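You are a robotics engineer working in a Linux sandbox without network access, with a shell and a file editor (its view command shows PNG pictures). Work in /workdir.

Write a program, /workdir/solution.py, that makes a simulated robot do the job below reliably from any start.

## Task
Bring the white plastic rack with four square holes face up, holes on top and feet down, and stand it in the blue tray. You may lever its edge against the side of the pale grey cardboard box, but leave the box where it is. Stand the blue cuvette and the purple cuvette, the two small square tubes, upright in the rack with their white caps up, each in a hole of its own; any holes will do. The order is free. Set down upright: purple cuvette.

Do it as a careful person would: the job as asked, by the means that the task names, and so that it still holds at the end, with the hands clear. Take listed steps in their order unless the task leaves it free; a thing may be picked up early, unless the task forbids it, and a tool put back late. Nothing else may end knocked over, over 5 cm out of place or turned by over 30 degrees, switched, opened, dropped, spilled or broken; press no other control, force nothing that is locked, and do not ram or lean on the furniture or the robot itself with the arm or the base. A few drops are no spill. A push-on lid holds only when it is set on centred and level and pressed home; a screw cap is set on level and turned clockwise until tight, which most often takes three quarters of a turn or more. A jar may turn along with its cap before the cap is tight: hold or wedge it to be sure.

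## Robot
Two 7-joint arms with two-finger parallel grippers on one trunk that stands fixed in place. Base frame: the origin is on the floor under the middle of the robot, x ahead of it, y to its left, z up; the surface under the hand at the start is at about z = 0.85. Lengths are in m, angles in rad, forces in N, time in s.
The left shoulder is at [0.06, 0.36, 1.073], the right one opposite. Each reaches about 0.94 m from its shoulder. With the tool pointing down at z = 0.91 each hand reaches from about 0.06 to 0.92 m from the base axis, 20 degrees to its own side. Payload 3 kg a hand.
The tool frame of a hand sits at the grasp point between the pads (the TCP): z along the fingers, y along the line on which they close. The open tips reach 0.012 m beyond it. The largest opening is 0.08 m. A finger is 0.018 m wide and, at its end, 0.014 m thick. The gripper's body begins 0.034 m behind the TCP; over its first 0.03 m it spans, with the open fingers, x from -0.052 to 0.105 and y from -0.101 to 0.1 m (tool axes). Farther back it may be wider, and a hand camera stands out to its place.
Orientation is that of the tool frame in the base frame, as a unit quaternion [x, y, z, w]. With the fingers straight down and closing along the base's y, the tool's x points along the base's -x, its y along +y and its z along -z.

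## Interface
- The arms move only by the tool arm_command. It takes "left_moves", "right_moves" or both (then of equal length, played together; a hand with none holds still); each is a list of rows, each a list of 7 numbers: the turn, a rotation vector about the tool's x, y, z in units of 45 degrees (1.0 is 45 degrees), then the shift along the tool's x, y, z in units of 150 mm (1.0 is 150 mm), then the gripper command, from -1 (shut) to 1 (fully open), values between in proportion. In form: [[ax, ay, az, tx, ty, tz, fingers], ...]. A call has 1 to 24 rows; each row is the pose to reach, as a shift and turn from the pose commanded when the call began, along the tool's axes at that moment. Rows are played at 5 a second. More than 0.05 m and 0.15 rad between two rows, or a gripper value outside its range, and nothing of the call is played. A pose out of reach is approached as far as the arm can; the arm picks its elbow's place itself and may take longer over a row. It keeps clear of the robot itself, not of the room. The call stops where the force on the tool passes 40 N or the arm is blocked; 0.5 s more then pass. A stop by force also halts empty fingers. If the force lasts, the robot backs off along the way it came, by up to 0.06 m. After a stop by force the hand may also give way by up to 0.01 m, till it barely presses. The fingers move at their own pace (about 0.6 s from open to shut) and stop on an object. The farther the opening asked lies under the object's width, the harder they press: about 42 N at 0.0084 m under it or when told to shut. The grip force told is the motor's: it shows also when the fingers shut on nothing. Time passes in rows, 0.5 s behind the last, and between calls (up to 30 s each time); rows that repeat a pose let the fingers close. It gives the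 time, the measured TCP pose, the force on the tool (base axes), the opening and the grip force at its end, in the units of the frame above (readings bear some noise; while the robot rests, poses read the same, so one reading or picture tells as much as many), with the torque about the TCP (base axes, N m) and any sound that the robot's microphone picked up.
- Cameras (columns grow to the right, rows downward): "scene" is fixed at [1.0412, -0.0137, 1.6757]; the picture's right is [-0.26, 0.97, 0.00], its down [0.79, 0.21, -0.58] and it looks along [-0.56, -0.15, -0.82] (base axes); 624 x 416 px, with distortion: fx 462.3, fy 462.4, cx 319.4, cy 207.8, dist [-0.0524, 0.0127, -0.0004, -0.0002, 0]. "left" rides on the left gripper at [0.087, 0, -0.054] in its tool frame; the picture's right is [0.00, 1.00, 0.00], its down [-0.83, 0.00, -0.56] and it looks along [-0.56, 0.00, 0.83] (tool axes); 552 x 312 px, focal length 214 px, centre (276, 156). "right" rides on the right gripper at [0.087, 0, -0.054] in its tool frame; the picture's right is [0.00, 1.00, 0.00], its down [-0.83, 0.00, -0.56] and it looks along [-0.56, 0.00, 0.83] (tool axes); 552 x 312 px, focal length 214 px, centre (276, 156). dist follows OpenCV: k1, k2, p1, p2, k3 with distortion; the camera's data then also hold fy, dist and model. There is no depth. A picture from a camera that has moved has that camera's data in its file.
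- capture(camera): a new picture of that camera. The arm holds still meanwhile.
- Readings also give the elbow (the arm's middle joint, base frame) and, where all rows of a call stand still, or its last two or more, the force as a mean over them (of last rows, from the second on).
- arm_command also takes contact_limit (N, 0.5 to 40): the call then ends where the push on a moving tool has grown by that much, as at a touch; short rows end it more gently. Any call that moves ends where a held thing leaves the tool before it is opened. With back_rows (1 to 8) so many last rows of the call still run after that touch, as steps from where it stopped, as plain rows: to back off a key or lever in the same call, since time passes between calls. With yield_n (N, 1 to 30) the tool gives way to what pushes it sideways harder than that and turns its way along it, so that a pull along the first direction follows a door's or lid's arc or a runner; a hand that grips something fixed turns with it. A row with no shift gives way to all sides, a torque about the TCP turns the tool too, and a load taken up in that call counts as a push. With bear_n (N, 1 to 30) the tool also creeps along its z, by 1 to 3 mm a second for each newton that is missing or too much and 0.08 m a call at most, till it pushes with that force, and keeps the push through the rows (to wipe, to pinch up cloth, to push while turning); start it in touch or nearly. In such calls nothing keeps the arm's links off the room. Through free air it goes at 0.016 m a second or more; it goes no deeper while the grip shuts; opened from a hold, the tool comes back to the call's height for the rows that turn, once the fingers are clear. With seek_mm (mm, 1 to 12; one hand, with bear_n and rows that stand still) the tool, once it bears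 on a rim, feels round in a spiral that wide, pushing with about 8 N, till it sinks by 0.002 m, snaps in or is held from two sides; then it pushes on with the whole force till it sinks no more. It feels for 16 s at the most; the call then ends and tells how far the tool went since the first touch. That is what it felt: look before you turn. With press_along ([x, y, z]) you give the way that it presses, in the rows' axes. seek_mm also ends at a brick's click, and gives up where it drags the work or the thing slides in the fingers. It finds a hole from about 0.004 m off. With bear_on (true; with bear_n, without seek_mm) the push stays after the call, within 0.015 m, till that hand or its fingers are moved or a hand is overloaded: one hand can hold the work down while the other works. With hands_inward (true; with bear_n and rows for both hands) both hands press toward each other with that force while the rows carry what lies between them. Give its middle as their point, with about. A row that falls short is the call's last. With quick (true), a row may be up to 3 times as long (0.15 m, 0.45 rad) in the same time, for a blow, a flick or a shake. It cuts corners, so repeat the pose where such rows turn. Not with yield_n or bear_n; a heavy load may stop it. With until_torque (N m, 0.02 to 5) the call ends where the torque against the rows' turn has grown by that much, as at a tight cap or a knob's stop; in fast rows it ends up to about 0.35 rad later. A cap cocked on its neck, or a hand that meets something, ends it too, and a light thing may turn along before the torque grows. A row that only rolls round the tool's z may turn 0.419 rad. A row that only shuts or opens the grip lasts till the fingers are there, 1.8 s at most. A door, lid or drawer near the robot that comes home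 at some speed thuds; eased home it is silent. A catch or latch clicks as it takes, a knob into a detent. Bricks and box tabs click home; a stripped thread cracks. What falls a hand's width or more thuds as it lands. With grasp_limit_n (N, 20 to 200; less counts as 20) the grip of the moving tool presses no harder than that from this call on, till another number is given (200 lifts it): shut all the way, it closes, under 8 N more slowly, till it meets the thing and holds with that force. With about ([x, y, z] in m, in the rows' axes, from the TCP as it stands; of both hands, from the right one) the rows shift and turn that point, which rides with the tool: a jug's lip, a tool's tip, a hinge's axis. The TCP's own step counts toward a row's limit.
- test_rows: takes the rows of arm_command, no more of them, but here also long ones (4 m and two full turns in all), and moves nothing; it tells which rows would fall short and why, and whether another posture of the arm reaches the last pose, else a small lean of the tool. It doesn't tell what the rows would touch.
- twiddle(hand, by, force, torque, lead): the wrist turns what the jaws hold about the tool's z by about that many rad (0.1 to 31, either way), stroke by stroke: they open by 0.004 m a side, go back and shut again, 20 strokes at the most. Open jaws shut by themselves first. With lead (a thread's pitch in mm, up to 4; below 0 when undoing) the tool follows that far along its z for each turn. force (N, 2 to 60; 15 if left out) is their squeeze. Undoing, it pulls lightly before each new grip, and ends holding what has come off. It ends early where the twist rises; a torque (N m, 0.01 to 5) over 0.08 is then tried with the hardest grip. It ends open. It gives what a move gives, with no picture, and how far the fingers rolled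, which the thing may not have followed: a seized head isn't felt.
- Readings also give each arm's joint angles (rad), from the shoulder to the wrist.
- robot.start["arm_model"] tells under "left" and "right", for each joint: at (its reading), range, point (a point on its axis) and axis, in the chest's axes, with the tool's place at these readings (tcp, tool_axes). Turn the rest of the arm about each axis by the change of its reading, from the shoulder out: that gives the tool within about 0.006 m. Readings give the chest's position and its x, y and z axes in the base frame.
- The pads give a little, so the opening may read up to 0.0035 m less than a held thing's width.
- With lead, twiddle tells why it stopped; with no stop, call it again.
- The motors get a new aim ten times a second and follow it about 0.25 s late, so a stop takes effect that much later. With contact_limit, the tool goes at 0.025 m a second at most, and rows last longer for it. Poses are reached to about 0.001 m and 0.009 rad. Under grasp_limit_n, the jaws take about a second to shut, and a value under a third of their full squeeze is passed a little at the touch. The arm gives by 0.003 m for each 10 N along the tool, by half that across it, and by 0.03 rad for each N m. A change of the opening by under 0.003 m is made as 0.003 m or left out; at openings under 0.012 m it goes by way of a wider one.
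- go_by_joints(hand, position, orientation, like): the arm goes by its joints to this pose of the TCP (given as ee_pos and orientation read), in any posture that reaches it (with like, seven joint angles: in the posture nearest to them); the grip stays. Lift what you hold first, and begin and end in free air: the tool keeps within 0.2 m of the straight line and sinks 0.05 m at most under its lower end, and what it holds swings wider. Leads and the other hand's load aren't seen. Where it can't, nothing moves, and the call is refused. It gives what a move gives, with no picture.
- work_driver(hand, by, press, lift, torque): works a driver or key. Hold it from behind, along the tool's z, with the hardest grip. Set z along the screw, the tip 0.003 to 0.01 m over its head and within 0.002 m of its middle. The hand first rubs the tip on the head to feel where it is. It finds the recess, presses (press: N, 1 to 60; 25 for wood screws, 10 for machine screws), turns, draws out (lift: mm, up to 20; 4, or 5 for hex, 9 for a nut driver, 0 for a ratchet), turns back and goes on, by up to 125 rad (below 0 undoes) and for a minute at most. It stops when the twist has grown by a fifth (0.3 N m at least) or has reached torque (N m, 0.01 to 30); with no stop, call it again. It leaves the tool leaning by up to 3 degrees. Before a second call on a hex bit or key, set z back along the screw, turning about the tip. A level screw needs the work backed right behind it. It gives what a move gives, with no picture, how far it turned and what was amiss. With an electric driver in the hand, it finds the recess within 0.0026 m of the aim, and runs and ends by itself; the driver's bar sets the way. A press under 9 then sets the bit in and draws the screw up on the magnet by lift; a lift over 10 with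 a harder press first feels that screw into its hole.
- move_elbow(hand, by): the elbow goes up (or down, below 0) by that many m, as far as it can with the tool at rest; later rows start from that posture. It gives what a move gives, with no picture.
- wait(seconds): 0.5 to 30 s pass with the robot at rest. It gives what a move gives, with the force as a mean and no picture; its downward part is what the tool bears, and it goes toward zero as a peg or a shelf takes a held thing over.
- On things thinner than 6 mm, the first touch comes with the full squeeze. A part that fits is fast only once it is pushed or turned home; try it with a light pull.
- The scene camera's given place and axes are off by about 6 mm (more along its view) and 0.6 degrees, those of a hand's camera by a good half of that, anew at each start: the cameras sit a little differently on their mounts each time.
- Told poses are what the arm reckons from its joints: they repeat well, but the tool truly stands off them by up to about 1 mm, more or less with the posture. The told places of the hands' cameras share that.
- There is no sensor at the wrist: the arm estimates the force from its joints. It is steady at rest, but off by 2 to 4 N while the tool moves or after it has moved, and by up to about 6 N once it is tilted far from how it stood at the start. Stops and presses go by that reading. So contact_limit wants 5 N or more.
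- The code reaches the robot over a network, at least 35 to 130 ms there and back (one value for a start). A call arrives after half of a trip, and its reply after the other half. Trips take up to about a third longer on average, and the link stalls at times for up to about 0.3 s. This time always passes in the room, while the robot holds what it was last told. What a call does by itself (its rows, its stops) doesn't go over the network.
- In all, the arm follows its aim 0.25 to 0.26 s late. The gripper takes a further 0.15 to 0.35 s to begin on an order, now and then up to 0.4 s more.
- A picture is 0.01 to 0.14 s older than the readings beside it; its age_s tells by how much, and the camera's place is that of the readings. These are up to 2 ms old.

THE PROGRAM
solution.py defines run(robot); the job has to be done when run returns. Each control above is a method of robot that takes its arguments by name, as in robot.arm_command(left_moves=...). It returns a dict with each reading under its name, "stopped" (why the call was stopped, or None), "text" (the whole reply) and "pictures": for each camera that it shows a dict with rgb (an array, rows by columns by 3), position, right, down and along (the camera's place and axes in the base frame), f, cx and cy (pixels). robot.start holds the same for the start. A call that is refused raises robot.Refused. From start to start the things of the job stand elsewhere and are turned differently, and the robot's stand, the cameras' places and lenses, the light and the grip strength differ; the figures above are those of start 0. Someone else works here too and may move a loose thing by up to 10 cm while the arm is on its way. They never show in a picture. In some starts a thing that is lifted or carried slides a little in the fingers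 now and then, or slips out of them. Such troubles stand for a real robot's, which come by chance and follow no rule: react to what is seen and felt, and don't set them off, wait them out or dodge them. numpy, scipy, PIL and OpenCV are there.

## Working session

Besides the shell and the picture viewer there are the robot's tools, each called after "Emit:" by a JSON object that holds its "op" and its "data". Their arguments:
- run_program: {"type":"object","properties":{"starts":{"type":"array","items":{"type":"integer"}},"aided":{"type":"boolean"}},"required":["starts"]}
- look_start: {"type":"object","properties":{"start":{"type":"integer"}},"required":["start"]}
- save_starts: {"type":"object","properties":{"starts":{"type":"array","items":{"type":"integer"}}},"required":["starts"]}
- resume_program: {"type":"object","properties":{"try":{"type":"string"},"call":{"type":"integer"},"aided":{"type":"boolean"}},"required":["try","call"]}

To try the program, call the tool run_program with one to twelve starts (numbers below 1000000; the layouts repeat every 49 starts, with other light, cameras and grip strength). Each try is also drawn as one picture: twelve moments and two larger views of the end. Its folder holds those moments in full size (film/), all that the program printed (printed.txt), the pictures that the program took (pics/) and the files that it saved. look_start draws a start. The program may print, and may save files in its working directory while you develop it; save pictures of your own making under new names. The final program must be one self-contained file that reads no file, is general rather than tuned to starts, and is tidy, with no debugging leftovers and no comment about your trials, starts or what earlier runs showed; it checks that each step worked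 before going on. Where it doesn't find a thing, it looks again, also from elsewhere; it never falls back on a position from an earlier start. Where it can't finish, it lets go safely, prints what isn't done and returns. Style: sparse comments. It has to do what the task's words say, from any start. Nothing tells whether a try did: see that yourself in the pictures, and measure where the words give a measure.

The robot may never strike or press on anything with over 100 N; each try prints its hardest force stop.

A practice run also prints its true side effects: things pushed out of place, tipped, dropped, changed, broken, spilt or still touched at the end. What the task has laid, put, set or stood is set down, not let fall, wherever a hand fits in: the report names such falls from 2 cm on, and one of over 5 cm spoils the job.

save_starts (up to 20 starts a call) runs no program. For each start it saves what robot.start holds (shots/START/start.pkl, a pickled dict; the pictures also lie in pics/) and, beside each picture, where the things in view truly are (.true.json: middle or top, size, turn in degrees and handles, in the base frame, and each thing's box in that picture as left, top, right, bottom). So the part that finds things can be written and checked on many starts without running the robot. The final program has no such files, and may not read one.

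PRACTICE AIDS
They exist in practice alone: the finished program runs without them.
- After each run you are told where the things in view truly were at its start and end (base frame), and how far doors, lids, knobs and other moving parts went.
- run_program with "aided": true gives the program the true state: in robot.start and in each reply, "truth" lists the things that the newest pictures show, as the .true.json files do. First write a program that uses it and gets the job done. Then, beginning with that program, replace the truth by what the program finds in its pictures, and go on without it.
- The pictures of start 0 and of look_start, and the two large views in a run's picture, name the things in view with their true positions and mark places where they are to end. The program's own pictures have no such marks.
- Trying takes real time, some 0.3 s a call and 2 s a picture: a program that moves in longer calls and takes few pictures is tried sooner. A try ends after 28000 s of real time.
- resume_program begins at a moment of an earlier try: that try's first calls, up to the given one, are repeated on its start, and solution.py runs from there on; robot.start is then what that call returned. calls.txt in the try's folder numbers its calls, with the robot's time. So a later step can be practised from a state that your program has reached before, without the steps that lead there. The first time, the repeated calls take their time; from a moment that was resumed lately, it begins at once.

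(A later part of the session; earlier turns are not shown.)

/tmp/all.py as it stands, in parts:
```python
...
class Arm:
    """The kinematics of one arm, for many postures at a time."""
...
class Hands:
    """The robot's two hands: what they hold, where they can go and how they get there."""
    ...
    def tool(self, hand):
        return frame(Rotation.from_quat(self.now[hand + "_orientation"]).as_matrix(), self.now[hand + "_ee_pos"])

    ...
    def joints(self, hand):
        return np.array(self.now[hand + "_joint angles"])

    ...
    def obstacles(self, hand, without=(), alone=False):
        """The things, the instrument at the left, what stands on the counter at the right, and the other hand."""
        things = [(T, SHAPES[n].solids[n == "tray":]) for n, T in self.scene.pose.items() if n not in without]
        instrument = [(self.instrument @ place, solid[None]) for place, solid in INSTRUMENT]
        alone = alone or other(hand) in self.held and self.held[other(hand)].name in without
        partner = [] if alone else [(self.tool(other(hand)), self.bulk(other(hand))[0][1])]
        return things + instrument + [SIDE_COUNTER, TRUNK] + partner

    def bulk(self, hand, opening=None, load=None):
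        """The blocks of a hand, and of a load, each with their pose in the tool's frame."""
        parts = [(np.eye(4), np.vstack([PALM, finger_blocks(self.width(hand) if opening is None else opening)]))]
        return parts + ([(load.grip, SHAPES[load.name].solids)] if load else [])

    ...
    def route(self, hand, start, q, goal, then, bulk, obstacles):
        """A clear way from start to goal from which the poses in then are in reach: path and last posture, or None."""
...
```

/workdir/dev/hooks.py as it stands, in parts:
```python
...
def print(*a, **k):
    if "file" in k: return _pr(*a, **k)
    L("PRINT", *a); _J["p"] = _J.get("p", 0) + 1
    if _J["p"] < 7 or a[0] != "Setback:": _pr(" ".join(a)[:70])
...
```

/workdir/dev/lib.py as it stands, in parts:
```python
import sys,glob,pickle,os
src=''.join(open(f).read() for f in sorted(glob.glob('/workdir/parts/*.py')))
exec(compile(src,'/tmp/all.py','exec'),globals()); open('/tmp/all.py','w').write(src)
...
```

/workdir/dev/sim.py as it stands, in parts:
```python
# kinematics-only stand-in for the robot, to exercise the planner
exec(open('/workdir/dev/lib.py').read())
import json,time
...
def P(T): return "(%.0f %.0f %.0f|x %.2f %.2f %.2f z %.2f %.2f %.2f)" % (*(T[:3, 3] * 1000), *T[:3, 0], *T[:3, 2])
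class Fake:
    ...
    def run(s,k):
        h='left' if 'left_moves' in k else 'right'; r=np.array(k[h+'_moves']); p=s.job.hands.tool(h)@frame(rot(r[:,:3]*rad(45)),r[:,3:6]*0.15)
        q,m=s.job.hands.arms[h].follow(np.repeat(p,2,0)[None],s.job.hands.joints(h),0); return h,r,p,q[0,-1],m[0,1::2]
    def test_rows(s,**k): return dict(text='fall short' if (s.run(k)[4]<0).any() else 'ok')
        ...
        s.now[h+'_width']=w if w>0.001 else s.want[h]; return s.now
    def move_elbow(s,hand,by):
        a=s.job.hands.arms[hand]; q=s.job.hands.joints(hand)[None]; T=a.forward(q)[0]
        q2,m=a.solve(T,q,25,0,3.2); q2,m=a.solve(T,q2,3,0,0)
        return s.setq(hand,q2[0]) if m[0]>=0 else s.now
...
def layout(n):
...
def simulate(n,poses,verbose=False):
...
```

```bash
cd /workdir; cat > /tmp/t.py <<'E'
exec(open('/workdir/dev/sim.py').read().split("if __name__")[0])
wt=Hands.way_to
def way(s,h,g,then=None,opening=None):
    o=wt(s,h,g,then,opening)
    if then is not None:
        f=s.route(h,s.tool(h),s.joints(h),g,then,s.bulk(h,opening,s.held.get(h)),s.obstacles(h))
        print('   way',P(g),'q',s.joints(h),'route',f and f[1],'ok',o is not None)
    return o
Hands.way_to=way
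for n in (23,7): ok,j=simulate(n,layout(n),True)
E
OMP_NUM_THREADS=1 timeout 200 python3 /tmp/t.py | cut -c1-220
```

```text
grasp right rack (636 -179 989|x -0.65 -0.16 -0.74 z 0.72 0.18 -0.67) grip (42 -0 31|x 0.87 0.00 0.50 z 0.50 0.00 -0.87)
   way (574 -63 906|x 0.03 -0.87 0.50 z 0.02 -0.50 -0.87) q [-0.26  0.19  0.78  2.34  1.03 -0.34 -0.92] route [ 0.74  0.53 -0.06  1.7  -0.4   1.26 -0.73] ok True
place tray (576 -114 864|x 0.03 -1.00 0.00 z 0.00 0.00 1.00) tool (574 -63 906|x 0.03 -0.87 0.50 z 0.02 -0.50 -0.87) top 1.023634656512859
grasp right blue (460 -103 865|x 0.00 0.97 -0.26 z 0.00 -0.26 -0.97) grip (-18 0 14|x 0.97 0.00 -0.26 z -0.26 0.00 -0.97)
   way (486 -362 932|x 0.13 -0.22 0.97 z 0.48 -0.84 -0.26) q [-0.46  0.31  1.1   2.33 -0.62  0.93 -3.63] route None ok False
   way (520 -361 932|x 0.00 -0.26 0.97 z -0.00 -0.97 -0.26) q [-0.46  0.31  1.1   2.33 -0.62  0.93 -3.63] route [-2.27 -0.46  2.76  2.17 -0.9   1.48 -0.54] ok True
place bench (520 -370 876|x -0.00 -0.00 1.00 z 0.00 1.00 0.00) tool (520 -361 932|x 0.00 -0.26 0.97 z -0.00 -0.97 -0.26) top 0.9622940952254952
grasp right blue (520 -370 885|x -0.00 -1.00 -0.00 z 0.00 0.00 -1.00) grip (0 0 9|x -0.00 0.00 -1.00 z -1.00 0.00 0.00)
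   way (574 -63 952|x 0.03 -1.00 0.00 z 0.00 -0.00 -1.00) q [ 0.1  -0.01 -0.12  2.52 -0.    0.63 -1.59] route [ 0.38  0.29  0.15  2.03 -0.06  0.83 -1.04] ok True
place hole (574 -63 883|x 0.00 -0.00 1.00 z -0.03 1.00 0.00) tool (574 -63 952|x 0.03 -1.00 0.00 z 0.00 -0.00 -1.00) top 0.9820000000000035
grasp right purple (480 -248 863|x -0.00 -1.00 -0.00 z 0.00 0.00 -1.00) grip (-4 0 7|x -1.00 0.00 0.00 z -0.00 0.00 -1.00)
   way (520 -344 899|x -0.00 -1.00 0.00 z 0.00 -0.00 -1.00) q [ 0.3  -0.02 -0.04  2.61 -0.    0.55 -1.31] route [ 0.21 -0.   -0.17  2.52 -0.    0.62 -1.53] ok True
place bench (520 -340 856|x 0.00 1.00 0.00 z 0.00 0.00 1.00) tool (520 -344 899|x -0.00 -1.00 0.00 z 0.00 -0.00 -1.00) top 0.9288000000000028
grasp right purple (520 -319 865|x 0.00 0.97 -0.26 z 0.00 -0.26 -0.97) grip (-18 0 14|x 0.97 0.00 -0.26 z -0.26 0.00 -0.97)
   way (516 -332 932|x 0.13 -0.22 0.97 z 0.48 -0.84 -0.26) q [ 0.33  0.07 -0.19  2.48 -0.4   0.67  2.04] route [ 0.72  0.22 -0.12  2.52 -1.39  1.34 -0.41] ok True
place bench (520 -340 876|x 0.00 -0.00 1.00 z -0.50 0.87 0.00) tool (516 -332 932|x 0.13 -0.22 0.97 z 0.48 -0.84 -0.26) top 0.9622925923728807
grasp right purple (520 -340 885|x -0.87 -0.50 -0.00 z 0.00 0.00 -1.00) grip (-0 -0 9|x -0.00 -0.00 -1.00 z 0.00 1.00 0.00)
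   way (577 -131 952|x -1.00 -0.03 0.00 z -0.00 -0.00 -1.00) q [ 0.42 -0.01 -0.38  2.52 -0.    0.63 -0.48] route [ 0.62  0.21 -0.21  2.14  0.06  0.79  0.34] ok True
place hole (577 -131 883|x 0.00 -0.00 1.00 z -0.03 1.00 0.00) tool (577 -131 952|x -1.00 -0.03 0.00 z -0.00 -0.00 -1.00) top 0.9520000000000468
grasp right rack (666 -299 867|x 0.87 -0.35 0.34 z 0.32 -0.13 -0.94) grip (45 -0 23|x -0.94 -0.00 -0.34 z -0.34 0.00 0.94)
   way (490 -207 1030|x 0.00 -0.34 -0.94 z 0.00 0.94 -0.34) q [-0.02  0.34  0.11  2.19 -0.57  0.35 -2.17] route [-0.27 -0.11  0.08  2.47  1.2   1.46 -2.38] ok True
place air (490 -200 980|x 0.00 0.00 1.00 z 0.00 1.00 0.00) tool (490 -207 1030|x 0.00 -0.34 -0.94 z 0.00 0.94 -0.34) top 1.0603941410031132
grasp left rack (490 -193 980|x -0.00 0.00 1.00 z -0.00 -1.00 0.00) grip (-0 0 7|x 1.00 -0.00 0.00 z 0.00 0.00 -1.00)
   way (594 -69 906|x -0.00 -1.00 0.00 z 0.00 -0.00 -1.00) q [0.5  0.51 0.25 1.99 2.13 1.08 0.47] route [ 1.03  0.61 -0.42  1.63  0.29  0.96  2.08] ok True
place tray (594 -69 864|x -0.00 -1.00 0.00 z 0.00 0.00 1.00) tool (594 -69 906|x -0.00 -1.00 0.00 z 0.00 -0.00 -1.00) top 0.9800000000000004
grasp right purple (530 -223 865|x 0.00 0.97 -0.26 z 0.00 -0.26 -0.97) grip (-18 -0 14|x 0.97 0.00 -0.26 z -0.26 0.00 -0.97)
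   way (532 -276 932|x 0.22 -0.13 0.97 z 0.84 -0.48 -0.26) q [-1.37 -0.97  1.71  2.3   0.88  1.01  1.32] route [-1.11 -0.59  1.74  2.69 -1.75  0.67 -0.19] ok True
place bench (540 -280 876|x 0.00 -0.00 1.00 z -0.87 0.50 0.00) tool (532 -276 932|x 0.22 -0.13 0.97 z 0.84 -0.48 -0.26) top 0.9622940952255128
grasp right purple (540 -280 885|x 0.87 -0.50 -0.00 z -0.00 0.00 -1.00) grip (0 0 9|x -0.00 0.00 -1.00 z -1.00 0.00 0.00)
   way (594 -18 952|x 1.00 -0.00 0.00 z 0.00 -0.00 -1.00) q [ 0.31  0.06 -0.15  2.43  0.01  0.65 -2.46] route [ 0.52  0.39  0.06  1.87 -0.03  0.88 -2.55] ok True
place hole (594 -18 883|x -0.00 -0.00 1.00 z -1.00 0.00 0.00) tool (594 -18 952|x 1.00 -0.00 0.00 z 0.00 -0.00 -1.00) top 0.9520000000000017
grasp right blue (510 -120 863|x -0.00 -1.00 -0.00 z 0.00 0.00 -1.00) grip (4 0 7|x -1.00 0.00 0.00 z -0.00 0.00 -1.00)
   way (570 -276 899|x 0.00 -1.00 -0.00 z -0.00 0.00 -1.00) q [ 0.2   0.17  0.29  2.36 -0.08  0.62 -1.02] route [ 0.    0.14  0.16  2.33 -0.04  0.67 -1.38] ok True
place bench (570 -280 856|x 0.00 1.00 0.00 z 0.00 0.00 1.00) tool (570 -276 899|x 0.00 -1.00 -0.00 z -0.00 0.00 -1.00) top 0.9288000000000017
grasp right blue (570 -259 865|x 0.00 0.97 -0.26 z 0.00 -0.26 -0.97) grip (-18 0 14|x 0.97 0.00 -0.26 z -0.26 0.00 -0.97)
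   way (562 -276 932|x 0.22 -0.13 0.97 z 0.84 -0.48 -0.26) q [-1.04  1.06  1.48  2.17 -1.31  1.45 -3.65] route [-0.94  0.85  1.39  2.72 -2.34  1.81 -0.7 ] ok True
place bench (570 -280 876|x 0.00 -0.00 1.00 z -0.87 0.50 0.00) tool (562 -276 932|x 0.22 -0.13 0.97 z 0.84 -0.48 -0.26) top 0.9622940952255131
grasp right blue (570 -280 885|x 0.87 -0.50 -0.00 z -0.00 0.00 -1.00) grip (0 0 9|x -0.00 0.00 -1.00 z -1.00 0.00 0.00)
   way (594 -86 952|x -0.00 -1.00 0.00 z -0.00 -0.00 -1.00) q [ 0.26  0.13 -0.1   2.33  0.02  0.67 -2.48] route [ 0.54  0.3  -0.06  2.01  0.03  0.83 -1.11] ok True
place hole (594 -86 883|x -0.00 -0.00 1.00 z 0.00 1.00 0.00) tool (594 -86 952|x -0.00 -1.00 0.00 z -0.00 -0.00 -1.00) top 0.952
```

```bash
cd /workdir; cat > /tmp/t.py <<'E'
exec(open('/workdir/dev/sim.py').read().split("if __name__")[0])
ro=Hands.route; fo=Arm.follow; last={}
def follow(s,p,q,lift=3.2):
    o=fo(s,p,q,lift); last['o']=o; return o
Arm.follow=follow
def route(s,h,start,q,goal,then,bulk,obs):
    last.clear(); o=ro(s,h,start,q,goal,then,bulk,obs)
    if o is None and last and len(bulk)==1 and len(then)==3:
        p,m=last['o']; i=np.argmax((m>=0).sum(1)); print('  fail',P(goal),'q0',q,'end',p[i,-1],np.flatnonzero(m[i]<0.02),len(p))
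    return o
Hands.route=route
for n in (23,7): ok,j=simulate(n,layout(n),False); print(j.log)
E
OMP_NUM_THREADS=1 timeout 200 python3 /tmp/t.py | cut -c1-260
```

```text
['r:rack', '>tray', 'r:blue', '>bench', 'r:blue', '>hole', 'v3', 'r:purple', '>benchF', 'r:purple', '>bench', 'r:purple', '>hole', 'v3']
['r:rack', '>air', 'l:rack', '>tray', 'r:purple', '>bench', 'r:purple', '>hole', 'v3', 'r:blue', '>benchF', 'r:blue', '>bench', 'r:blue', '>hole', 'v3']
```

```bash
cd /workdir; sed -i 's/if o is None and last and len(bulk)==1 and len(then)==3:/if o is None and last:/; s/len(p))$/len(p),len(bulk))/' /tmp/t.py; sed -i 's/for n in (23,7)/for n in (23,)/' /tmp/t.py; cat >> /tmp/t.py <<'E'
E
sed -i 's/^for n in (23,)/ir=Hands.in_reach\ndef inr(s,h,p):\n    o=ir(s,h,p)\n    if not o: print("  test fails",P(p[-1]),s.joints(h))\n    return o\nHands.in_reach=inr\nfor n in (23,)/' /tmp/t.py; OMP_NUM_THREADS=1 timeout 200 python3 /tmp/t.py | cut -c1-260
```

```text
  fail (486 -362 932|x 0.13 -0.22 0.97 z 0.48 -0.84 -0.26) q0 [-0.46  0.31  1.1   2.33 -0.62  0.93 -3.63] end [-2.29 -0.14  2.86  2.65 -1.41  1.31 -0.37] [34] 20 2
  fail (486 -362 932|x 0.13 -0.22 0.97 z 0.48 -0.84 -0.26) q0 [-0.46  0.31  1.1   2.33 -0.62  0.93 -3.63] end [-2.29 -0.14  2.86  2.65 -1.41  1.31 -0.37] [34] 20 2
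['r:rack', '>tray', 'r:blue', '>bench', 'r:blue', '>hole', 'v3', 'r:purple', '>benchF', 'r:purple', '>bench', 'r:purple', '>hole', 'v3']
```

```bash
cd /workdir; mkdir -p /tmp/old && sed 's#/workdir/parts/#/workdir/dev/bak5/#' dev/lib.py > /tmp/old/lib.py; sed 's#/workdir/dev/lib.py#/tmp/old/lib.py#; s/s.job.hands.joints(h),0)/s.job.hands.joints(h))/; s/^    def move_elbow(s,hand,by):/    def move_elbow(s,hand,by):\n        return s.now/' dev/sim.py > /tmp/old/sim.py; export OMP_NUM_THREADS=1; timeout 100 python3 /tmp/old/sim.py 7 23 13 16 38; (timeout 500 python3 dev/drops.py $(seq 0 29) > /tmp/s1.txt 2>&1 &  timeout 500 python3 dev/drops.py $(seq 30 59) > /tmp/s2.txt 2>&1; wait); cat /tmp/s1.txt /tmp/s2.txt | grep -c OK;  cat /tmp/s1.txt /tmp/s2.txt | grep -v "OK " | cut -c1-220
```

```text
7 True r:rack >air l:rack >tray r:purple >bench r:purple >hole v3 r:blue >bench r:blue >hole v3 6s elbow 1.22 twist 2.5
23 True r:rack >tray r:blue >bench r:blue >hole v3 r:purple >benchF r:purple >bench r:purple >hole v3 6s elbow 1.25 twist 2.5
13 True r:purple >bench r:rack >tray r:purple >hole v3 r:blue >bench r:blue >hole v3 6s elbow 1.23 twist 2.2
16 True r:rack >tray r:blue >bench r:blue >hole v3 r:purple >bench r:purple >hole v2 6s elbow 1.16 twist 1.4
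38 True r:rackL >air l:rack >tray r:purple >bench r:purple >hole v3 r:blue >bench r:blue >hole v3 7s elbow 1.21 twist 2.5
57
11 L6 BAD tray xy [858.  30.] tray [-118.  -60.] rack [-133.  -60.] ax [-0.6 -0.5 -0.6] z20 !nothing can be grasped v2 !nothing can be grasped v1 !nothing can be grasped 7s
15 L45 BAD tray xy [815.  89.] tray [-39. -77.] rack [-54. -62.] ax [-0.5 -0.6 -0.6] z21 blue >bench blue >hole v3 !nothing can be grasped v2 !nothing can be grasped v1 !nothing can be grasped 8s
29 L45 BAD tray xy [836.  76.] tray [-59. -63.] rack [-74. -48.] ax [ 0.7 -0.7  0. ] z22 !nothing can be grasped v1 !nothing can be grasped v2 !nothing can be grasped 6s
```

Emit:
{"op": "run_program", "data": {"starts": [34,12,7,11,38,41,26,0,3,16], "aided": true}}

```text
start 34: the program ran to its end; ended at 348 s after 225 calls; force stops 0; side effects: none; picture: runs/023_start34/film.png
truly, at the start (base frame, m): cuvette rack middle [0.644, -0.193, 0.922], turned 180.0 degrees; coupon tray top [0.442, 0.07, 0.854], turned -91.0 degrees; blue cuvette middle [0.46, -0.124, 0.856], turned -180.0 degrees; purple cuvette middle [0.48, -0.244, 0.856], turned -180.0 degrees; prism spectrometer telescope middle [0.681, 0.29, 1.041], turned to 0.0 degrees (shut 0.0, open 70.0); blue specimen tray middle [0.442, 0.07, 0.858], turned -91.0 degrees; spectrometer cover middle [0.805, 0.297, 0.997], its own corners [[1.005, 0.551, 0.906], [0.616, 0.385, 0.854], [0.517, 0.115, 0.85], [1.1, 0.215, 0.85]], 42% lying open; box of spare lamps middle [0.751, -0.2, 0.91], turned -90.0 degrees
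truly, at the end (base frame, m): cuvette rack middle [0.441, 0.069, 0.864], turned 89.0 degrees; coupon tray top [0.442, 0.07, 0.854], turned -91.0 degrees; blue cuvette middle [0.44, 0.018, 0.883], turned -1.0 degrees; purple cuvette middle [0.442, 0.086, 0.883], turned 89.0 degrees; prism spectrometer telescope middle [0.681, 0.29, 1.041], turned to 0.0 degrees (shut 0.0, open 70.0)
truly, parts that move: prism spectrometer telescope turns from 0 (shut) to 70 (open) degrees: 0 at the start, 0 to 0 on the way, 0 at the end
Setback: the blue is not seen where it was
Done: the rack stands in the tray with both cuvettes in it.

start 12: the program ran to its end; ended at 276 s after 186 calls; force stops 0; side effects: none; picture: runs/023_start12/film.png
truly, at the start (base frame, m): cuvette rack middle [0.694, -0.243, 0.922], turned 180.0 degrees; coupon tray top [0.522, -0.035, 0.854], turned -168.0 degrees; blue cuvette middle [0.51, -0.174, 0.856], turned -180.0 degrees; purple cuvette middle [0.53, -0.294, 0.856], turned -180.0 degrees; prism spectrometer telescope middle [0.731, 0.24, 1.041], turned to 0.0 degrees (shut 0.0, open 70.0); blue specimen tray middle [0.522, -0.035, 0.858], turned -168.0 degrees; spectrometer cover middle [0.855, 0.247, 0.997], its own corners [[1.055, 0.501, 0.906], [0.666, 0.335, 0.854], [0.567, 0.065, 0.85], [1.15, 0.165, 0.85]], 42% lying open
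truly, at the end (base frame, m): cuvette rack middle [0.508, -0.038, 0.864], turned -168.0 degrees; coupon tray top [0.522, -0.035, 0.854], turned -168.0 degrees; blue cuvette middle [0.492, -0.04, 0.883], turned -168.0 degrees; purple cuvette middle [0.558, -0.027, 0.883], turned 102.0 degrees
truly, parts that move: prism spectrometer telescope turns from 0 (shut) to 70 (open) degrees: 0 at the start, 0 to 0 on the way, 0 at the end
Setback: the blue is not seen where it was
Done: the rack stands in the tray with both cuvettes in it.

start 7: the program ran to its end; ended at 292 s after 191 calls; force stops 0; side effects: none; picture: runs/023_start7/film.png
truly, at the start (base frame, m): cuvette rack middle [0.713, -0.318, 0.86], turned 158.0 degrees; coupon tray top [0.609, -0.069, 0.854], turned 90.0 degrees; blue cuvette middle [0.51, -0.124, 0.856], turned -180.0 degrees; purple cuvette middle [0.53, -0.244, 0.856], turned -180.0 degrees; prism spectrometer telescope middle [0.731, 0.29, 1.041], turned to 0.0 degrees (shut 0.0, open 70.0); blue specimen tray middle [0.609, -0.069, 0.858], turned 90.0 degrees
truly, at the end (base frame, m): cuvette rack middle [0.594, -0.07, 0.864], turned -90.0 degrees; coupon tray top [0.609, -0.069, 0.854], turned 90.0 degrees; blue cuvette middle [0.593, -0.12, 0.883], turned 89.0 degrees; purple cuvette middle [0.593, -0.019, 0.883], turned 90.0 degrees
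truly, parts that move: prism spectrometer telescope turns from 0 (shut) to 70 (open) degrees: 0 at the start, 0 to 0 on the way, 0 at the end
Done: the rack stands in the tray with both cuvettes in it.

start 11: the program ran to its end; ended at 291 s after 197 calls; force stops 0; side effects: none; picture: runs/023_start11/film.png
truly, at the start (base frame, m): cuvette rack middle [0.677, -0.318, 0.86], turned 135.0 degrees; coupon tray top [0.617, -0.067, 0.854], turned -85.0 degrees; blue cuvette middle [0.51, -0.124, 0.856], turned -180.0 degrees; purple cuvette middle [0.53, -0.244, 0.856], turned -180.0 degrees; prism spectrometer telescope middle [0.731, 0.29, 1.041], turned to 0.0 degrees (shut 0.0, open 70.0); blue specimen tray middle [0.617, -0.067, 0.858], turned -85.0 degrees; spectrometer cover middle [0.855, 0.297, 0.997], its own corners [[1.054, 0.551, 0.906], [0.666, 0.385, 0.854], [0.567, 0.115, 0.85], [1.15, 0.215, 0.85]], 42% lying open; box of spare lamps middle [0.801, -0.2, 0.91], turned -90.0 degrees
truly, at the end (base frame, m): cuvette rack middle [0.602, -0.065, 0.864], turned -85.0 degrees; coupon tray top [0.617, -0.067, 0.854], turned -85.0 degrees; blue cuvette middle [0.597, -0.015, 0.883], turned 95.0 degrees; purple cuvette middle [0.604, -0.082, 0.883], turned 95.0 degrees
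truly, parts that move: prism spectrometer telescope turns from 0 (shut) to 70 (open) degrees: 0 at the start, 0 to 0 on the way, 0 at the end
Done: the rack stands in the tray with both cuvettes in it.

start 38: the program ran to its end; ended at 299 s after 197 calls; force stops 0; side effects: none; picture: runs/023_start38/film.png
truly, at the start (base frame, m): cuvette rack middle [0.724, -0.312, 0.86], turned 127.0 degrees; coupon tray top [0.668, -0.06, 0.854], turned 80.0 degrees; blue cuvette middle [0.56, -0.124, 0.856], turned 180.0 degrees; purple cuvette middle [0.58, -0.244, 0.856], turned 180.0 degrees; prism spectrometer telescope middle [0.781, 0.29, 1.041], turned to 0.0 degrees (shut 0.0, open 70.0); blue specimen tray middle [0.668, -0.06, 0.858], turned 80.0 degrees; spectrometer cover middle [0.906, 0.297, 0.997], its own corners [[1.105, 0.551, 0.906], [0.716, 0.385, 0.854], [0.617, 0.114, 0.85], [1.2, 0.215, 0.85]], 42% lying open; box of spare lamps middle [0.851, -0.2, 0.91], turned -90.0 degrees
truly, at the end (base frame, m): cuvette rack middle [0.654, -0.062, 0.864], turned -100.0 degrees; coupon tray top [0.668, -0.06, 0.854], turned 80.0 degrees; blue cuvette middle [0.651, -0.077, 0.883], turned 170.0 degrees; purple cuvette middle [0.662, -0.012, 0.883], turned 80.0 degrees; cream dust cover middle [0.172, -0.684, 0.919], its own corners [[0.414, -0.49, 0.845], [-0.073, -0.497, 0.839], [-0.038, -0.911, 0.868], [0.379, -0.897, 0.85]], 54% lying open
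truly, parts that move: prism spectrometer telescope turns from 0 (shut) to 70 (open) degrees: 0 at the start, 0 to 0 on the way, 0 at the end
Done: the rack stands in the tray with both cuvettes in it.

start 41: the program ran to its end; ended at 312 s after 205 calls; force stops 0; side effects: none; picture: runs/023_start41/film.png
truly, at the start (base frame, m): cuvette rack middle [0.674, -0.302, 0.86], turned 140.0 degrees; coupon tray top [0.624, -0.055, 0.854], turned 77.0 degrees; blue cuvette middle [0.51, -0.124, 0.856], turned -180.0 degrees; purple cuvette middle [0.53, -0.244, 0.856], turned -180.0 degrees; prism spectrometer telescope middle [0.731, 0.29, 1.041], turned to 0.0 degrees (shut 0.0, open 70.0); spectrometer cover middle [0.855, 0.297, 0.997], its own corners [[1.054, 0.551, 0.906], [0.666, 0.385, 0.854], [0.567, 0.115, 0.85], [1.15, 0.215, 0.85]], 42% lying open; blue specimen tray middle [0.624, -0.055, 0.858], turned 77.0 degrees
truly, at the end (base frame, m): cuvette rack middle [0.612, -0.045, 0.864], turned -103.0 degrees; coupon tray top [0.624, -0.055, 0.854], turned 77.0 degrees; blue cuvette middle [0.623, 0.003, 0.883], turned 77.0 degrees; purple cuvette middle [0.6, -0.095, 0.883], turned 77.0 degrees
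truly, parts that move: prism spectrometer telescope turns from 0 (shut) to 70 (open) degrees: 0 at the start, 0 to 0 on the way, 0 at the end
Done: the rack stands in the tray with both cuvettes in it.

start 26: the program ran to its end; ended at 346 s after 223 calls; force stops 0; side effects: none; picture: runs/023_start26/film.png
truly, at the start (base frame, m): cuvette rack middle [0.64, -0.071, 0.864], turned -80.0 degrees; coupon tray top [0.633, -0.107, 0.854], turned 84.0 degrees; blue cuvette middle [0.51, -0.124, 0.856], turned 180.0 degrees; purple cuvette middle [0.53, -0.244, 0.856], turned 180.0 degrees
truly, at the end (base frame, m): cuvette rack middle [0.634, -0.097, 0.864], turned -95.0 degrees; coupon tray top [0.633, -0.107, 0.854], turned 84.0 degrees; blue cuvette middle [0.637, -0.047, 0.883], turned 84.0 degrees; purple cuvette middle [0.634, -0.115, 0.883], turned -5.0 degrees
truly, parts that move: prism spectrometer telescope turns from 0 (shut) to 70 (open) degrees: 0 at the start, 0 to 0 on the way, 0 at the end
Done: the rack stands in the tray with both cuvettes in it.

start 0: the program ran to its end; ended at 283 s after 185 calls; force stops 0; side effects: none; picture: runs/023_start0/film.png
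truly, at the start (base frame, m): cuvette rack middle [0.698, -0.2, 0.923], turned 180.0 degrees; coupon tray top [0.657, -0.015, 0.854], turned 175.0 degrees; blue cuvette middle [0.51, -0.124, 0.856], turned -180.0 degrees; purple cuvette middle [0.53, -0.244, 0.856], turned -180.0 degrees; prism spectrometer telescope middle [0.731, 0.29, 1.041], turned to 0.0 degrees (shut 0.0, open 70.0); blue specimen tray middle [0.657, -0.015, 0.858], turned 175.0 degrees
truly, at the end (base frame, m): cuvette rack middle [0.659, -0.015, 0.864], turned -6.0 degrees; coupon tray top [0.657, -0.015, 0.854], turned 175.0 degrees; blue cuvette middle [0.676, -0.016, 0.883], turned 174.0 degrees; purple cuvette middle [0.609, -0.01, 0.883], turned -5.0 degrees
truly, parts that move: prism spectrometer telescope turns from 0 (shut) to 70 (open) degrees: 0 at the start, 0 to 0 on the way, 0 at the end
Setback: the blue is not seen where it was
Done: the rack stands in the tray with both cuvettes in it.

start 3: the program ran to its end; ended at 239 s after 163 calls; force stops 0; side effects: none; picture: runs/023_start3/film.png
truly, at the start (base frame, m): cuvette rack middle [0.698, -0.2, 0.923], turned 180.0 degrees; coupon tray top [0.555, 0.009, 0.854], turned 175.0 degrees; blue cuvette middle [0.51, -0.124, 0.856], turned -180.0 degrees; purple cuvette middle [0.53, -0.244, 0.856], turned -180.0 degrees; prism spectrometer telescope middle [0.731, 0.29, 1.041], turned to 0.0 degrees (shut 0.0, open 70.0); spectrometer cover middle [0.855, 0.297, 0.997], its own corners [[1.054, 0.551, 0.906], [0.666, 0.385, 0.854], [0.567, 0.115, 0.85], [1.15, 0.215, 0.85]], 42% lying open; blue specimen tray middle [0.555, 0.009, 0.858], turned 175.0 degrees; prism spectrometer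 middle [0.968, 0.305, 0.99], turned -180.0 degrees; box of spare lamps middle [0.8, -0.2, 0.91], turned -90.0 degrees
truly, at the end (base frame, m): cuvette rack middle [0.554, 0.009, 0.864], turned 174.0 degrees; coupon tray top [0.555, 0.009, 0.854], turned 175.0 degrees; blue cuvette middle [0.504, 0.013, 0.883], turned 174.0 degrees; purple cuvette middle [0.605, 0.004, 0.883], turned 174.0 degrees
truly, parts that move: prism spectrometer telescope turns from 0 (shut) to 70 (open) degrees: 0 at the start, 0 to 0 on the way, 0 at the end
Done: the rack stands in the tray with both cuvettes in it.

start 16: the program ran to its end; ended at 402 s after 290 calls; force stops 0; side effects: none; picture: runs/023_start16/film.png
truly, at the start (base frame, m): cuvette rack middle [0.748, -0.2, 0.923], turned 180.0 degrees; coupon tray top [0.819, -0.002, 0.854], turned 9.0 degrees; blue cuvette middle [0.56, -0.124, 0.856], turned -180.0 degrees; purple cuvette middle [0.58, -0.244, 0.856], turned -180.0 degrees; prism spectrometer telescope middle [0.781, 0.29, 1.041], turned to 0.0 degrees (shut 0.0, open 70.0); blue specimen tray middle [0.819, -0.002, 0.858], turned 9.0 degrees; spectrometer cover middle [0.905, 0.297, 0.997], its own corners [[1.104, 0.551, 0.906], [0.716, 0.385, 0.854], [0.617, 0.115, 0.85], [1.2, 0.215, 0.85]], 42% lying open; box of spare lamps middle [0.85, -0.2, 0.91], turned -90.0 degrees
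truly, at the end (base frame, m): cuvette rack middle [0.802, 0.011, 0.864], turned 9.0 degrees; coupon tray top [0.819, -0.002, 0.854], turned 9.0 degrees; blue cuvette middle [0.753, 0.004, 0.883], turned -80.0 degrees; purple cuvette middle [0.819, 0.015, 0.883], turned 10.0 degrees; cream dust cover middle [0.172, -0.684, 0.919], its own corners [[0.414, -0.49, 0.845], [-0.073, -0.497, 0.839], [-0.038, -0.911, 0.868], [0.38, -0.896, 0.85]], 54% lying open
truly, parts that move: prism spectrometer telescope turns from 0 (shut) to 70 (open) degrees: 0 at the start, 0 to 0 on the way, 0 at the end
Setback: the purple is no longer over its hole
Setback: the purple is no longer over its hole
Done: the rack stands in the tray with both cuvettes in it.
```

```bash
cd /workdir; grep -l leant runs/023*/log.txt; grep -c "short by" runs/023*/log.txt | tr '\n' ' '; echo; for r in 34 12 0; do echo == $r; grep -B7 -A6 "PRINT Setback" runs/023_start$r/log.txt | cut -c1-235; done
```

```text
runs/023_start0/log.txt:0 runs/023_start11/log.txt:0 runs/023_start12/log.txt:0 runs/023_start16/log.txt:0 runs/023_start26/log.txt:0 runs/023_start3/log.txt:0 runs/023_start34/log.txt:0 runs/023_start38/log.txt:0 runs/023_start41/log.txt:0 runs/023_start7/log.txt:0 
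== 34
 143.5 c093 seek blue 1v (520.9 -104.6 860.2|x -0.02 1.00 -0.01 z 0.10 0.01 0.99) q0.94/52 ERR[-0.1 -2.6  4.2] tilt89 
 143.5 c094 plan_pick right blue at (521.5 -123.9 877.5|x -0.01 -0.01 1.00 z -1.00 0.02 -0.01) tool (521.4 -124.0 886.5|x 1.00 -0.02 0.01 z 0.01 0.01 -1.00) grip (0.0 -0.0 9.0|x -0.00 0.00 -1.00 z -1.00 0.00 0.00) open 0.031 
 148.1 c096 refit blue d[ 0.4  1.3 -0. ] r[ 0.  -0.   1.3] q0.27/52 ERR[  0.9 -20.6  21.5] tilt89 
 148.1 c096 seek blue 1v (521.2 -102.4 856.4|x -0.01 1.00 0.00 z -0.00 -0.00 1.00) q0.92/60 ERR[ 0.2 -0.4  0.4] tilt89 
 148.1 c097 plan_pick right blue at (521.2 -102.4 856.4|x -0.01 1.00 0.00 z 0.00 -0.00 1.00) tool (520.9 -81.1 865.1|x -0.01 0.97 -0.26 z 0.00 -0.26 -0.97) grip (-18.3 0.0 13.9|x 0.97 -0.00 -0.26 z -0.26 0.00 -0.97) open 0.031 
 152.5 c099 refit blue d[-0.1 -1.3  0. ] r[0.  0.  0.8] q0.32/52 ERR[ 0.1 -1.8  0.4] tilt89 
 152.5 c099 seek blue 1v (471.8 11.4 866.2|x -0.41 -0.67 -0.62 z -0.90 0.17 0.41) q0.52/18 ERR[-49.2 113.4  10.2] tilt89 
 152.5 c099 PRINT Setback: the blue is not seen where it was
 168.1 c110 identify 3v missing [] box:0.96/65 tray:0.98/236 purple:0.89/148 ERR[ 0.5 -0.1  0.5] tilt89 rack:0.79/283 ERR[ 0.5 -0.9 -0.4] tilt0 blue:0.95/180 ERR[ 0.3 -0.8  0.4] tilt89 undone ['purple', 'blue'] 
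 168.1 c111 plan_pick right blue at (521.3 -102.8 856.4|x -0.02 1.00 0.00 z 0.00 -0.00 1.00) tool (521.0 -81.5 865.1|x -0.02 0.97 -0.26 z 0.00 -0.26 -0.97) grip (-18.3 -0.0 13.9|x 0.97 -0.00 -0.26 z -0.26 0.00 -0.97) open 0.031 
 173.2 c113 refit blue d[-0.4 -0.2  0. ] r[0.  0.  0.8] q0.35/52 ERR[-0.  -0.9  0.5] tilt89 
 173.2 c113 seek blue 1v (474.3 12.4 868.5|x -0.43 -0.65 -0.62 z -0.88 0.18 0.43) q0.46/18 ERR[-46.7 114.4  12.5] tilt89 
 173.2 c114    arm_command right {'contact_limit': 9} z0.8650 e1.30 w0.0311 0.2 [3.2, 1.2, 1.1] []
 176.7 c115    arm_command right {'grasp_limit_n': 28} z0.8650 e1.29 w0.0123 30.3 [3.1, 1.4, 0.8] []
== 12
  71.3 c047 refit purple d[ 0.3 -3.6  0.1] r[ 0.   0.  -1.1] q0.21/52 ERR[ 0.6 -1.8  0.3] tilt89 
  71.3 c047 seek purple 1v (458.3 -46.8 880.0|x -0.00 0.00 1.00 z -0.98 -0.21 0.00) q0.05/0 ERR[-71.7 247.2  24. ] tilt89 
  71.3 c047 refit blue d[ 0.4 -0.4  0. ] r[ 0.   0.  -0.8] q0.02/52 ERR[73.4 11.2  0.4] tilt89 
  71.3 c047 seek blue 1v (452.1 -182.6 856.3|x -0.04 1.00 0.00 z 0.00 -0.00 1.00) q0.82/60 ERR[15.1  1.4  0.3] tilt89 
  71.3 c049 plan_pick right blue at (452.1 -182.6 856.3|x -0.04 1.00 0.00 z 0.00 -0.00 1.00) tool (451.4 -161.3 865.1|x -0.03 0.97 -0.26 z 0.01 -0.26 -0.97) grip (-18.3 -0.0 14.0|x 0.97 -0.00 -0.26 z -0.26 0.00 -0.97) open 0.031 
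  73.8 c051 refit blue d[-17.2  -2.6  -0.7] r[ 0.1  0.2 -3.2] q0.32/52 ERR[-2.1 -1.2 -0.4] tilt89 
  73.8 c051 seek blue 1v (433.6 -81.3 879.6|x -0.17 0.98 0.10 z 0.42 -0.02 0.91) q0.45/35 ERR[ -3.4 102.7  23.6] tilt89 
  73.8 c051 PRINT Setback: the blue is not seen where it was
  91.4 c063 seek blue 3v (437.1 -183.0 856.5|x -0.04 1.00 0.00 z 0.00 -0.00 1.00) q0.93/180 ERR[0.1 1.  0.5] tilt89 [1.2s]
  91.4 c063 identify 3v missing [] box:0.94/44 tray:0.98/255 purple:0.88/115 ERR[0.8 1.7 0.5] tilt89 blue:0.93/180 ERR[0.1 1.  0.5] tilt89 rack:0.83/250 ERR[ 0.   2.3 -0.3] tilt0 undone ['purple', 'blue'] [1.4s]
  98.0 c067    go_by_joints right {} z1.2198 e1.37 w0.0799 0.0 [1.6, -0.2, -0.8] []
 103.2 c068 plan_pick right blue at (437.1 -183.0 856.5|x -0.04 1.00 0.00 z 0.00 -0.00 1.00) tool (436.2 -161.8 865.1|x -0.04 0.97 -0.26 z 0.01 -0.26 -0.97) grip (-18.3 0.0 13.8|x 0.97 0.00 -0.26 z -0.26 0.00 -0.97) open 0.031 
 107.7 c070 refit blue d[-1.   0.5 -0.2] r[ 0.1  0.  -0.1] q0.94/52 ERR[-0.8  1.4  0.3] tilt89 
 108.8 c072    arm_command right {'contact_limit': 9} z0.8645 e1.33 w0.0306 0.0 [1.9, 1.7, 0.0] []
== 0
  63.5 c041 lower -0.1 
  69.7 c046 refit rack d[ 0.4  0.1 -0.3] r[ 0.  -0.  -0.3] q0.87/128 ERR[-1.1  0.3 -0.6] tilt0 
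  69.7 c048 plan_pick right blue at (510.2 -124.1 856.6|x -0.01 1.00 0.00 z 0.00 -0.00 1.00) tool (510.1 -102.4 865.5|x -0.01 0.94 -0.34 z 0.00 -0.34 -0.94) grip (-17.4 0.0 15.8|x 0.94 -0.00 -0.34 z -0.34 0.00 -0.94) open 0.031 
  75.4 c051 refit purple d[-0.  -0.5  0. ] r[ 0.  -0.   1.3] q0.19/52 ERR[ 0.4 -0.3  0.5] tilt89 
  75.4 c051 seek purple 1v (708.7 -19.7 882.2|x 0.00 -0.00 1.00 z 1.00 -0.10 -0.00) q0.00/0 ERR[178.7 224.3  26.2] tilt89 
  75.4 c051 refit blue d[-19.8   1.    0.5] r[-0.3 -0.4  4.5] q0.16/54 ERR[  2.4 -52.1   1.2] tilt89 
  75.4 c051 seek blue 1v (491.6 -64.6 862.9|x 0.11 0.89 0.44 z 0.08 -0.45 0.89) q0.74/52 ERR[3.6 6.4 6.9] tilt89 
  75.4 c051 PRINT Setback: the blue is not seen where it was
  94.6 c064 seek blue 3v (482.4 -56.9 856.6|x -0.03 1.00 0.00 z 0.00 -0.00 1.00) q0.95/172 ERR[0.4 0.1 0.6] tilt89 [1.0s]
  94.6 c064 identify 3v missing [] box:0.94/48 tray:0.98/201 purple:0.91/180 ERR[0.6 0.4 0.5] tilt89 blue:0.95/172 ERR[0.4 0.1 0.6] tilt89 rack:0.88/302 ERR[ 0.4  1.5 -0. ] tilt0 undone ['purple', 'blue'] [1.2s]
 101.0 c067    go_by_joints right {} z1.2197 e1.37 w0.0800 0.1 [-0.4, 0.8, 0.3] []
 103.6 c068 plan_pick right blue at (482.4 -56.9 856.6|x -0.03 1.00 0.00 z 0.00 -0.00 1.00) tool (481.9 -35.6 865.1|x -0.02 0.97 -0.26 z 0.01 -0.26 -0.97) grip (-18.4 0.0 13.7|x 0.97 -0.00 -0.26 z -0.26 0.00 -0.97) open 0.031 
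 109.9 c071 refit rack d[-0.6 -1.6  0.1] r[-0.  -0.  -0.1] q0.61/46 ERR[-0.1 -0.2  0. ] tilt0 
 109.9 c071 seek rack 1v (513.0 -259.7 865.2|x 0.04 -0.96 0.27 z -0.67 -0.22 -0.71) q0.46/50 ERR[-146.  -244.7    1.2] tilt0 
```

```bash
cd /workdir; grep -n "plan_p\|PRINT\|in_hand purple\|lower\|grasp_limit" runs/023_start16/log.txt | cut -c1-235
```

```text
8:  32.0 c026 plan_pick right rack at (748.5 -198.8 922.5|x 0.42 -0.00 0.91 z -0.91 -0.00 0.42) tool (743.6 -198.8 927.4|x 0.70 -0.00 0.71 z 0.71 0.00 -0.70) grip (0.0 0.0 7.0|x 0.94 -0.00 -0.34 z -0.34 0.00 -0.94) open 0.050 
11:  45.0 c033    arm_command right {'grasp_limit_n': 40} z0.9269 e1.30 w0.0320 29.7 [-2.4, -0.5, -1.0] []
13:  48.4 c036 plan_place right tray (802.3 12.3 864.0|x -0.99 -0.16 0.00 z 0.00 0.00 1.00) tool (799.4 12.4 905.2|x -0.93 -0.15 -0.34 z 0.34 0.06 -0.94) top 1.032 
22:  72.7 c050 lower -0.3 
24:  78.8 c056 plan_pick right blue at (559.8 -122.9 855.9|x -0.00 1.00 0.00 z 0.00 -0.00 1.00) tool (559.7 -100.8 865.9|x -0.00 0.91 -0.42 z 0.00 -0.42 -0.91) grip (-15.9 0.0 18.3|x 0.91 -0.00 -0.42 z -0.42 0.00 -0.91) open 0.031 
30:  90.6 c064    arm_command right {'grasp_limit_n': 28} z0.8658 e1.26 w0.0122 29.7 [0.1, -1.5, -0.4] []
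32:  94.1 c067 plan_place right bench (591.3 -100.0 876.0|x 0.00 0.00 1.00 z -0.00 -1.00 0.00) tool (591.3 -109.1 933.5|x -0.00 0.42 0.91 z -0.00 0.91 -0.42) top 0.964 
37: 107.8 c074 lower 0.4 
39: 113.8 c080 plan_pick right blue at (591.6 -99.4 876.1|x 0.00 0.00 1.00 z 0.03 -1.00 0.00) tool (591.6 -99.4 885.1|x 1.00 0.03 -0.00 z -0.00 -0.00 -1.00) grip (-0.0 -0.0 9.0|x -0.00 -0.00 -1.00 z 0.00 1.00 -0.00) open 0.031 
42: 129.8 c089    arm_command right {'grasp_limit_n': 28} z0.8853 e1.33 w0.0120 30.1 [0.5, -0.6, -0.3] []
44: 133.3 c092 plan_place right hole (751.8 2.7 881.8|x 0.00 -0.00 1.00 z 0.99 0.17 0.00) tool (751.6 3.9 951.2|x -0.17 0.99 -0.01 z 0.00 -0.01 -1.00) top 0.981 
57: 165.1 c111 lower -0.5 
73: 193.7 c135 plan_pick right purple at (580.0 -243.2 855.5|x -0.00 1.00 0.00 z -0.00 -0.00 1.00) tool (579.9 -221.1 865.9|x -0.00 0.91 -0.42 z 0.00 -0.42 -0.91) grip (-15.7 -0.0 18.7|x 0.91 0.00 -0.42 z -0.42 0.00 -0.91) open 0.031 
77: 203.2 c142    arm_command right {'grasp_limit_n': 28} z0.8658 e1.31 w0.0122 30.8 [-0.3, 0.2, -0.7] []
78: 206.6 c144 in_hand purple (-15.9 0.0 18.2|x 0.90 -0.00 -0.43 z -0.43 0.00 -0.90) d[-0.3  0.  -0.5] r[ 0.   0.3 -0. ] q0.55/15 ERR[-0.4  0.8 -0.1] tilt89 
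79: 206.6 c145 plan_place right bench (591.3 -220.0 876.0|x -0.00 0.00 1.00 z 0.50 -0.87 0.00) tool (596.1 -228.4 933.1|x -0.21 0.37 0.90 z -0.45 0.78 -0.43) top 0.933 
80: 211.8 c148 in_hand purple (-16.1 0.0 17.9|x 0.91 0.00 -0.42 z -0.42 -0.00 -0.91) d[-0.1 -0.  -0.3] r[-0.  -0.2  0. ] q0.73/15 ERR[-0.3  0.8  0.2] tilt0 
82: 213.2 c150 in_hand purple (-16.1 -0.0 17.8|x 0.91 0.00 -0.42 z -0.42 -0.00 -0.91) d[-0.  -0.  -0.1] r[-0.  0.  0.] q0.73/15 ERR[-0.4  0.8 -0.1] tilt0 
84: 218.8 c151 lower -0.0 
86: 224.8 c157 plan_pick right purple at (590.4 -220.0 876.0|x 0.00 0.00 1.00 z 0.48 -0.88 0.00) tool (591.5 -219.3 897.8|x 0.85 0.46 -0.26 z -0.23 -0.12 -0.97) grip (4.4 -0.0 21.4|x -0.26 -0.00 -0.97 z 0.00 1.00 -0.00) open 0.031 
89: 240.8 c165    arm_command right {'grasp_limit_n': 28} z0.8972 e1.34 w0.0122 30.1 [-0.1, -0.4, 0.5] []
90: 244.3 c167 in_hand purple (3.2 -0.3 21.2|x -0.27 0.00 -0.96 z 0.00 1.00 0.00) d[-0.7 -0.3  0.3] r[ 0.   0.4 -0. ] q0.88/34 ERR[-0.1  1.1 -0.3] tilt0 
91: 244.3 c168 plan_place right hole (785.6 8.7 882.2|x 0.00 -0.00 1.00 z -0.17 0.99 0.00) tool (783.0 8.6 963.5|x -0.95 -0.16 -0.26 z 0.26 0.04 -0.96) top 0.994 
94: 257.8 c175 in_hand purple (2.8 -0.2 21.1|x -0.27 0.00 -0.96 z 0.00 1.00 0.00) d[-0.3  0.1 -0.1] r[-0.  0.  0.] q0.89/34 ERR[-0.8 -0.   0.3] tilt0 
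97: 261.9 c179 in_hand purple (3.3 -0.4 13.3|x 0.27 0.00 -0.96 z -0.00 1.00 0.00) d[ 0.4 -0.2 -7.8] r[  0.3 -31.3   0. ] q0.78/34 ERR[-3.5 -0.6  7.4] tilt1 
99: 261.9 c179 PRINT Setback: the purple is no longer over its hole
101: 267.0 c184 in_hand purple (3.6 -0.6 13.3|x 0.27 0.01 -0.96 z -0.00 1.00 0.01) d[ 0.3 -0.2 -0. ] r[ 0.   0.2 -0. ] q0.67/34 ERR[-1.4  0.1  8.5] tilt15 
102: 271.0 c187 in_hand purple (4.1 -1.1 13.7|x 0.27 0.01 -0.96 z -0.00 1.00 0.01) d[ 0.5 -0.5  0.4] r[ 0.1  0.1 -0. ] q0.65/34 ERR[-0.7 -1.8  8. ] tilt15 
113: 283.1 c197 in_hand purple (3.9 -0.2 13.0|x 0.27 0.01 -0.96 z -0.00 1.00 0.01) d[-0.2  0.9 -0.7] r[-0.   0.2  0.1] q0.63/33 ERR[-1.7  1.3  8.7] tilt15 
117: 283.1 c198 plan_place right bench (621.3 -40.0 876.0|x -0.00 -0.00 1.00 z 0.87 0.50 0.00) tool (625.0 -46.1 922.6|x -0.48 0.83 0.27 z -0.13 0.23 -0.96) top 0.980 
119: 288.0 c201 in_hand purple (-0.0 -0.0 15.3|x 0.39 0.01 -0.92 z 0.00 1.00 0.01) d[-3.9  0.2  2.3] r[ 0.3 -7.5 -0.2] q0.76/34 ERR[ 2.1 -3.3  5.2] tilt31 
121: 288.0 c202 plan_place right hole (785.8 8.5 882.5|x -0.00 0.00 1.00 z 0.16 -0.99 0.00) tool (780.0 7.7 956.6|x 0.91 0.15 0.39 z 0.39 0.05 -0.92) top 0.987 
125: 305.5 c212 in_hand purple (0.6 0.2 15.8|x 0.39 0.01 -0.92 z 0.00 1.00 0.01) d[0.7 0.2 0.5] r[ 0.  -0.2  0. ] q0.69/35 ERR[-3.9  0.7  4.9] tilt38 
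128: 310.2 c216 in_hand purple (0.6 0.1 15.5|x 0.39 0.01 -0.92 z -0.00 1.00 0.01) d[-0.  -0.1 -0.3] r[ 0.  -0.1  0. ] q0.52/33 ERR[-4.2 -0.3  4.9] tilt38 
131: 314.6 c219 lower 19.9 
133: 316.3 c222 in_hand purple (0.6 0.4 15.5|x 0.40 0.01 -0.92 z 0.00 1.00 0.01) d[-0.   0.3 -0.1] r[-0.1 -0.2 -0. ] q0.53/34 ERR[-4.2 -0.6  4.5] tilt38 
136: 320.7 c225 lower 20.2 
138: 322.5 c228 in_hand purple (0.1 0.3 15.7|x 0.40 0.01 -0.92 z 0.00 1.00 0.01) d[-0.5 -0.2  0.2] r[-0.1 -0.3 -0. ] q0.59/34 ERR[-4.9 -0.5  4.3] tilt38 
141: 327.0 c231 lower 19.3 
143: 328.6 c234 in_hand purple (7.6 0.1 23.6|x 0.05 0.01 -1.00 z 0.00 1.00 0.01) d[ 7.6 -0.2  7.9] r[ 0.  20.8  0. ] q0.72/36 ERR[ 5.3  1.7 -0.9] tilt39 
145: 328.6 c234 PRINT Setback: the purple is no longer over its hole
149: 343.1 c244 in_hand purple (2.3 0.0 21.5|x -0.28 0.00 -0.96 z 0.00 1.00 0.00) d[-5.3 -0.  -2.1] r[-0.2 19.   0.2] q0.90/34 ERR[-0.  -0.3 -0.6] tilt15 
150: 348.6 c248 in_hand purple (2.8 -0.4 21.2|x -0.27 0.00 -0.96 z 0.00 1.00 0.00) d[ 0.5 -0.4 -0.3] r[-0.  -0.2 -0. ] q0.87/34 ERR[ 0.4 -0.1 -0.5] tilt15 
160: 358.7 c256 in_hand purple (2.5 -0.2 21.3|x -0.28 0.00 -0.96 z 0.00 1.00 0.00) d[-0.3  0.2  0.1] r[0.  0.6 0. ] q0.88/34 ERR[-0.3  0.3  0.2] tilt15 
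162: 358.7 c257 plan_place right hole (819.4 14.4 882.5|x -0.00 0.00 1.00 z -0.16 0.99 -0.00) tool (815.8 14.0 963.6|x -0.95 -0.16 -0.28 z 0.28 0.05 -0.96) top 1.010 
166: 366.1 c263 in_hand purple (2.2 -0.3 21.7|x -0.28 0.00 -0.96 z 0.00 1.00 0.00) d[-0.4 -0.1  0.5] r[ 0.1 -0.2 -0. ] q0.91/34 ERR[-0.1  0.1 -0.1] tilt2 
169: 370.1 c267 in_hand purple (2.2 -0.8 21.3|x -0.28 0.00 -0.96 z 0.00 1.00 0.00) d[ 0.  -0.5 -0.5] r[-0.1 -0.2 -0. ] q0.90/35 ERR[-0.8  0.1  0.3] tilt1 
172: 377.2 c270 lower 1.2 
192: 402.4 c290 PRINT Done: the rack stands in the tray with both cuvettes in it.
```

```bash
cd /workdir; python3 dev/show.py /tmp/a.png 5 023_start16 175,226,120,326,300,3m 179,226,120,326,300,3m 184,226,120,326,300,3m 187,226,120,326,300,3m 201,226,120,326,300,3m 212,226,120,326,300,3m 216,226,120,326,300,3m 234,226,120,326,300,3m 244,226,120,326,300,3m 248,226,120,326,300,3m
```

```text
(no output)
```

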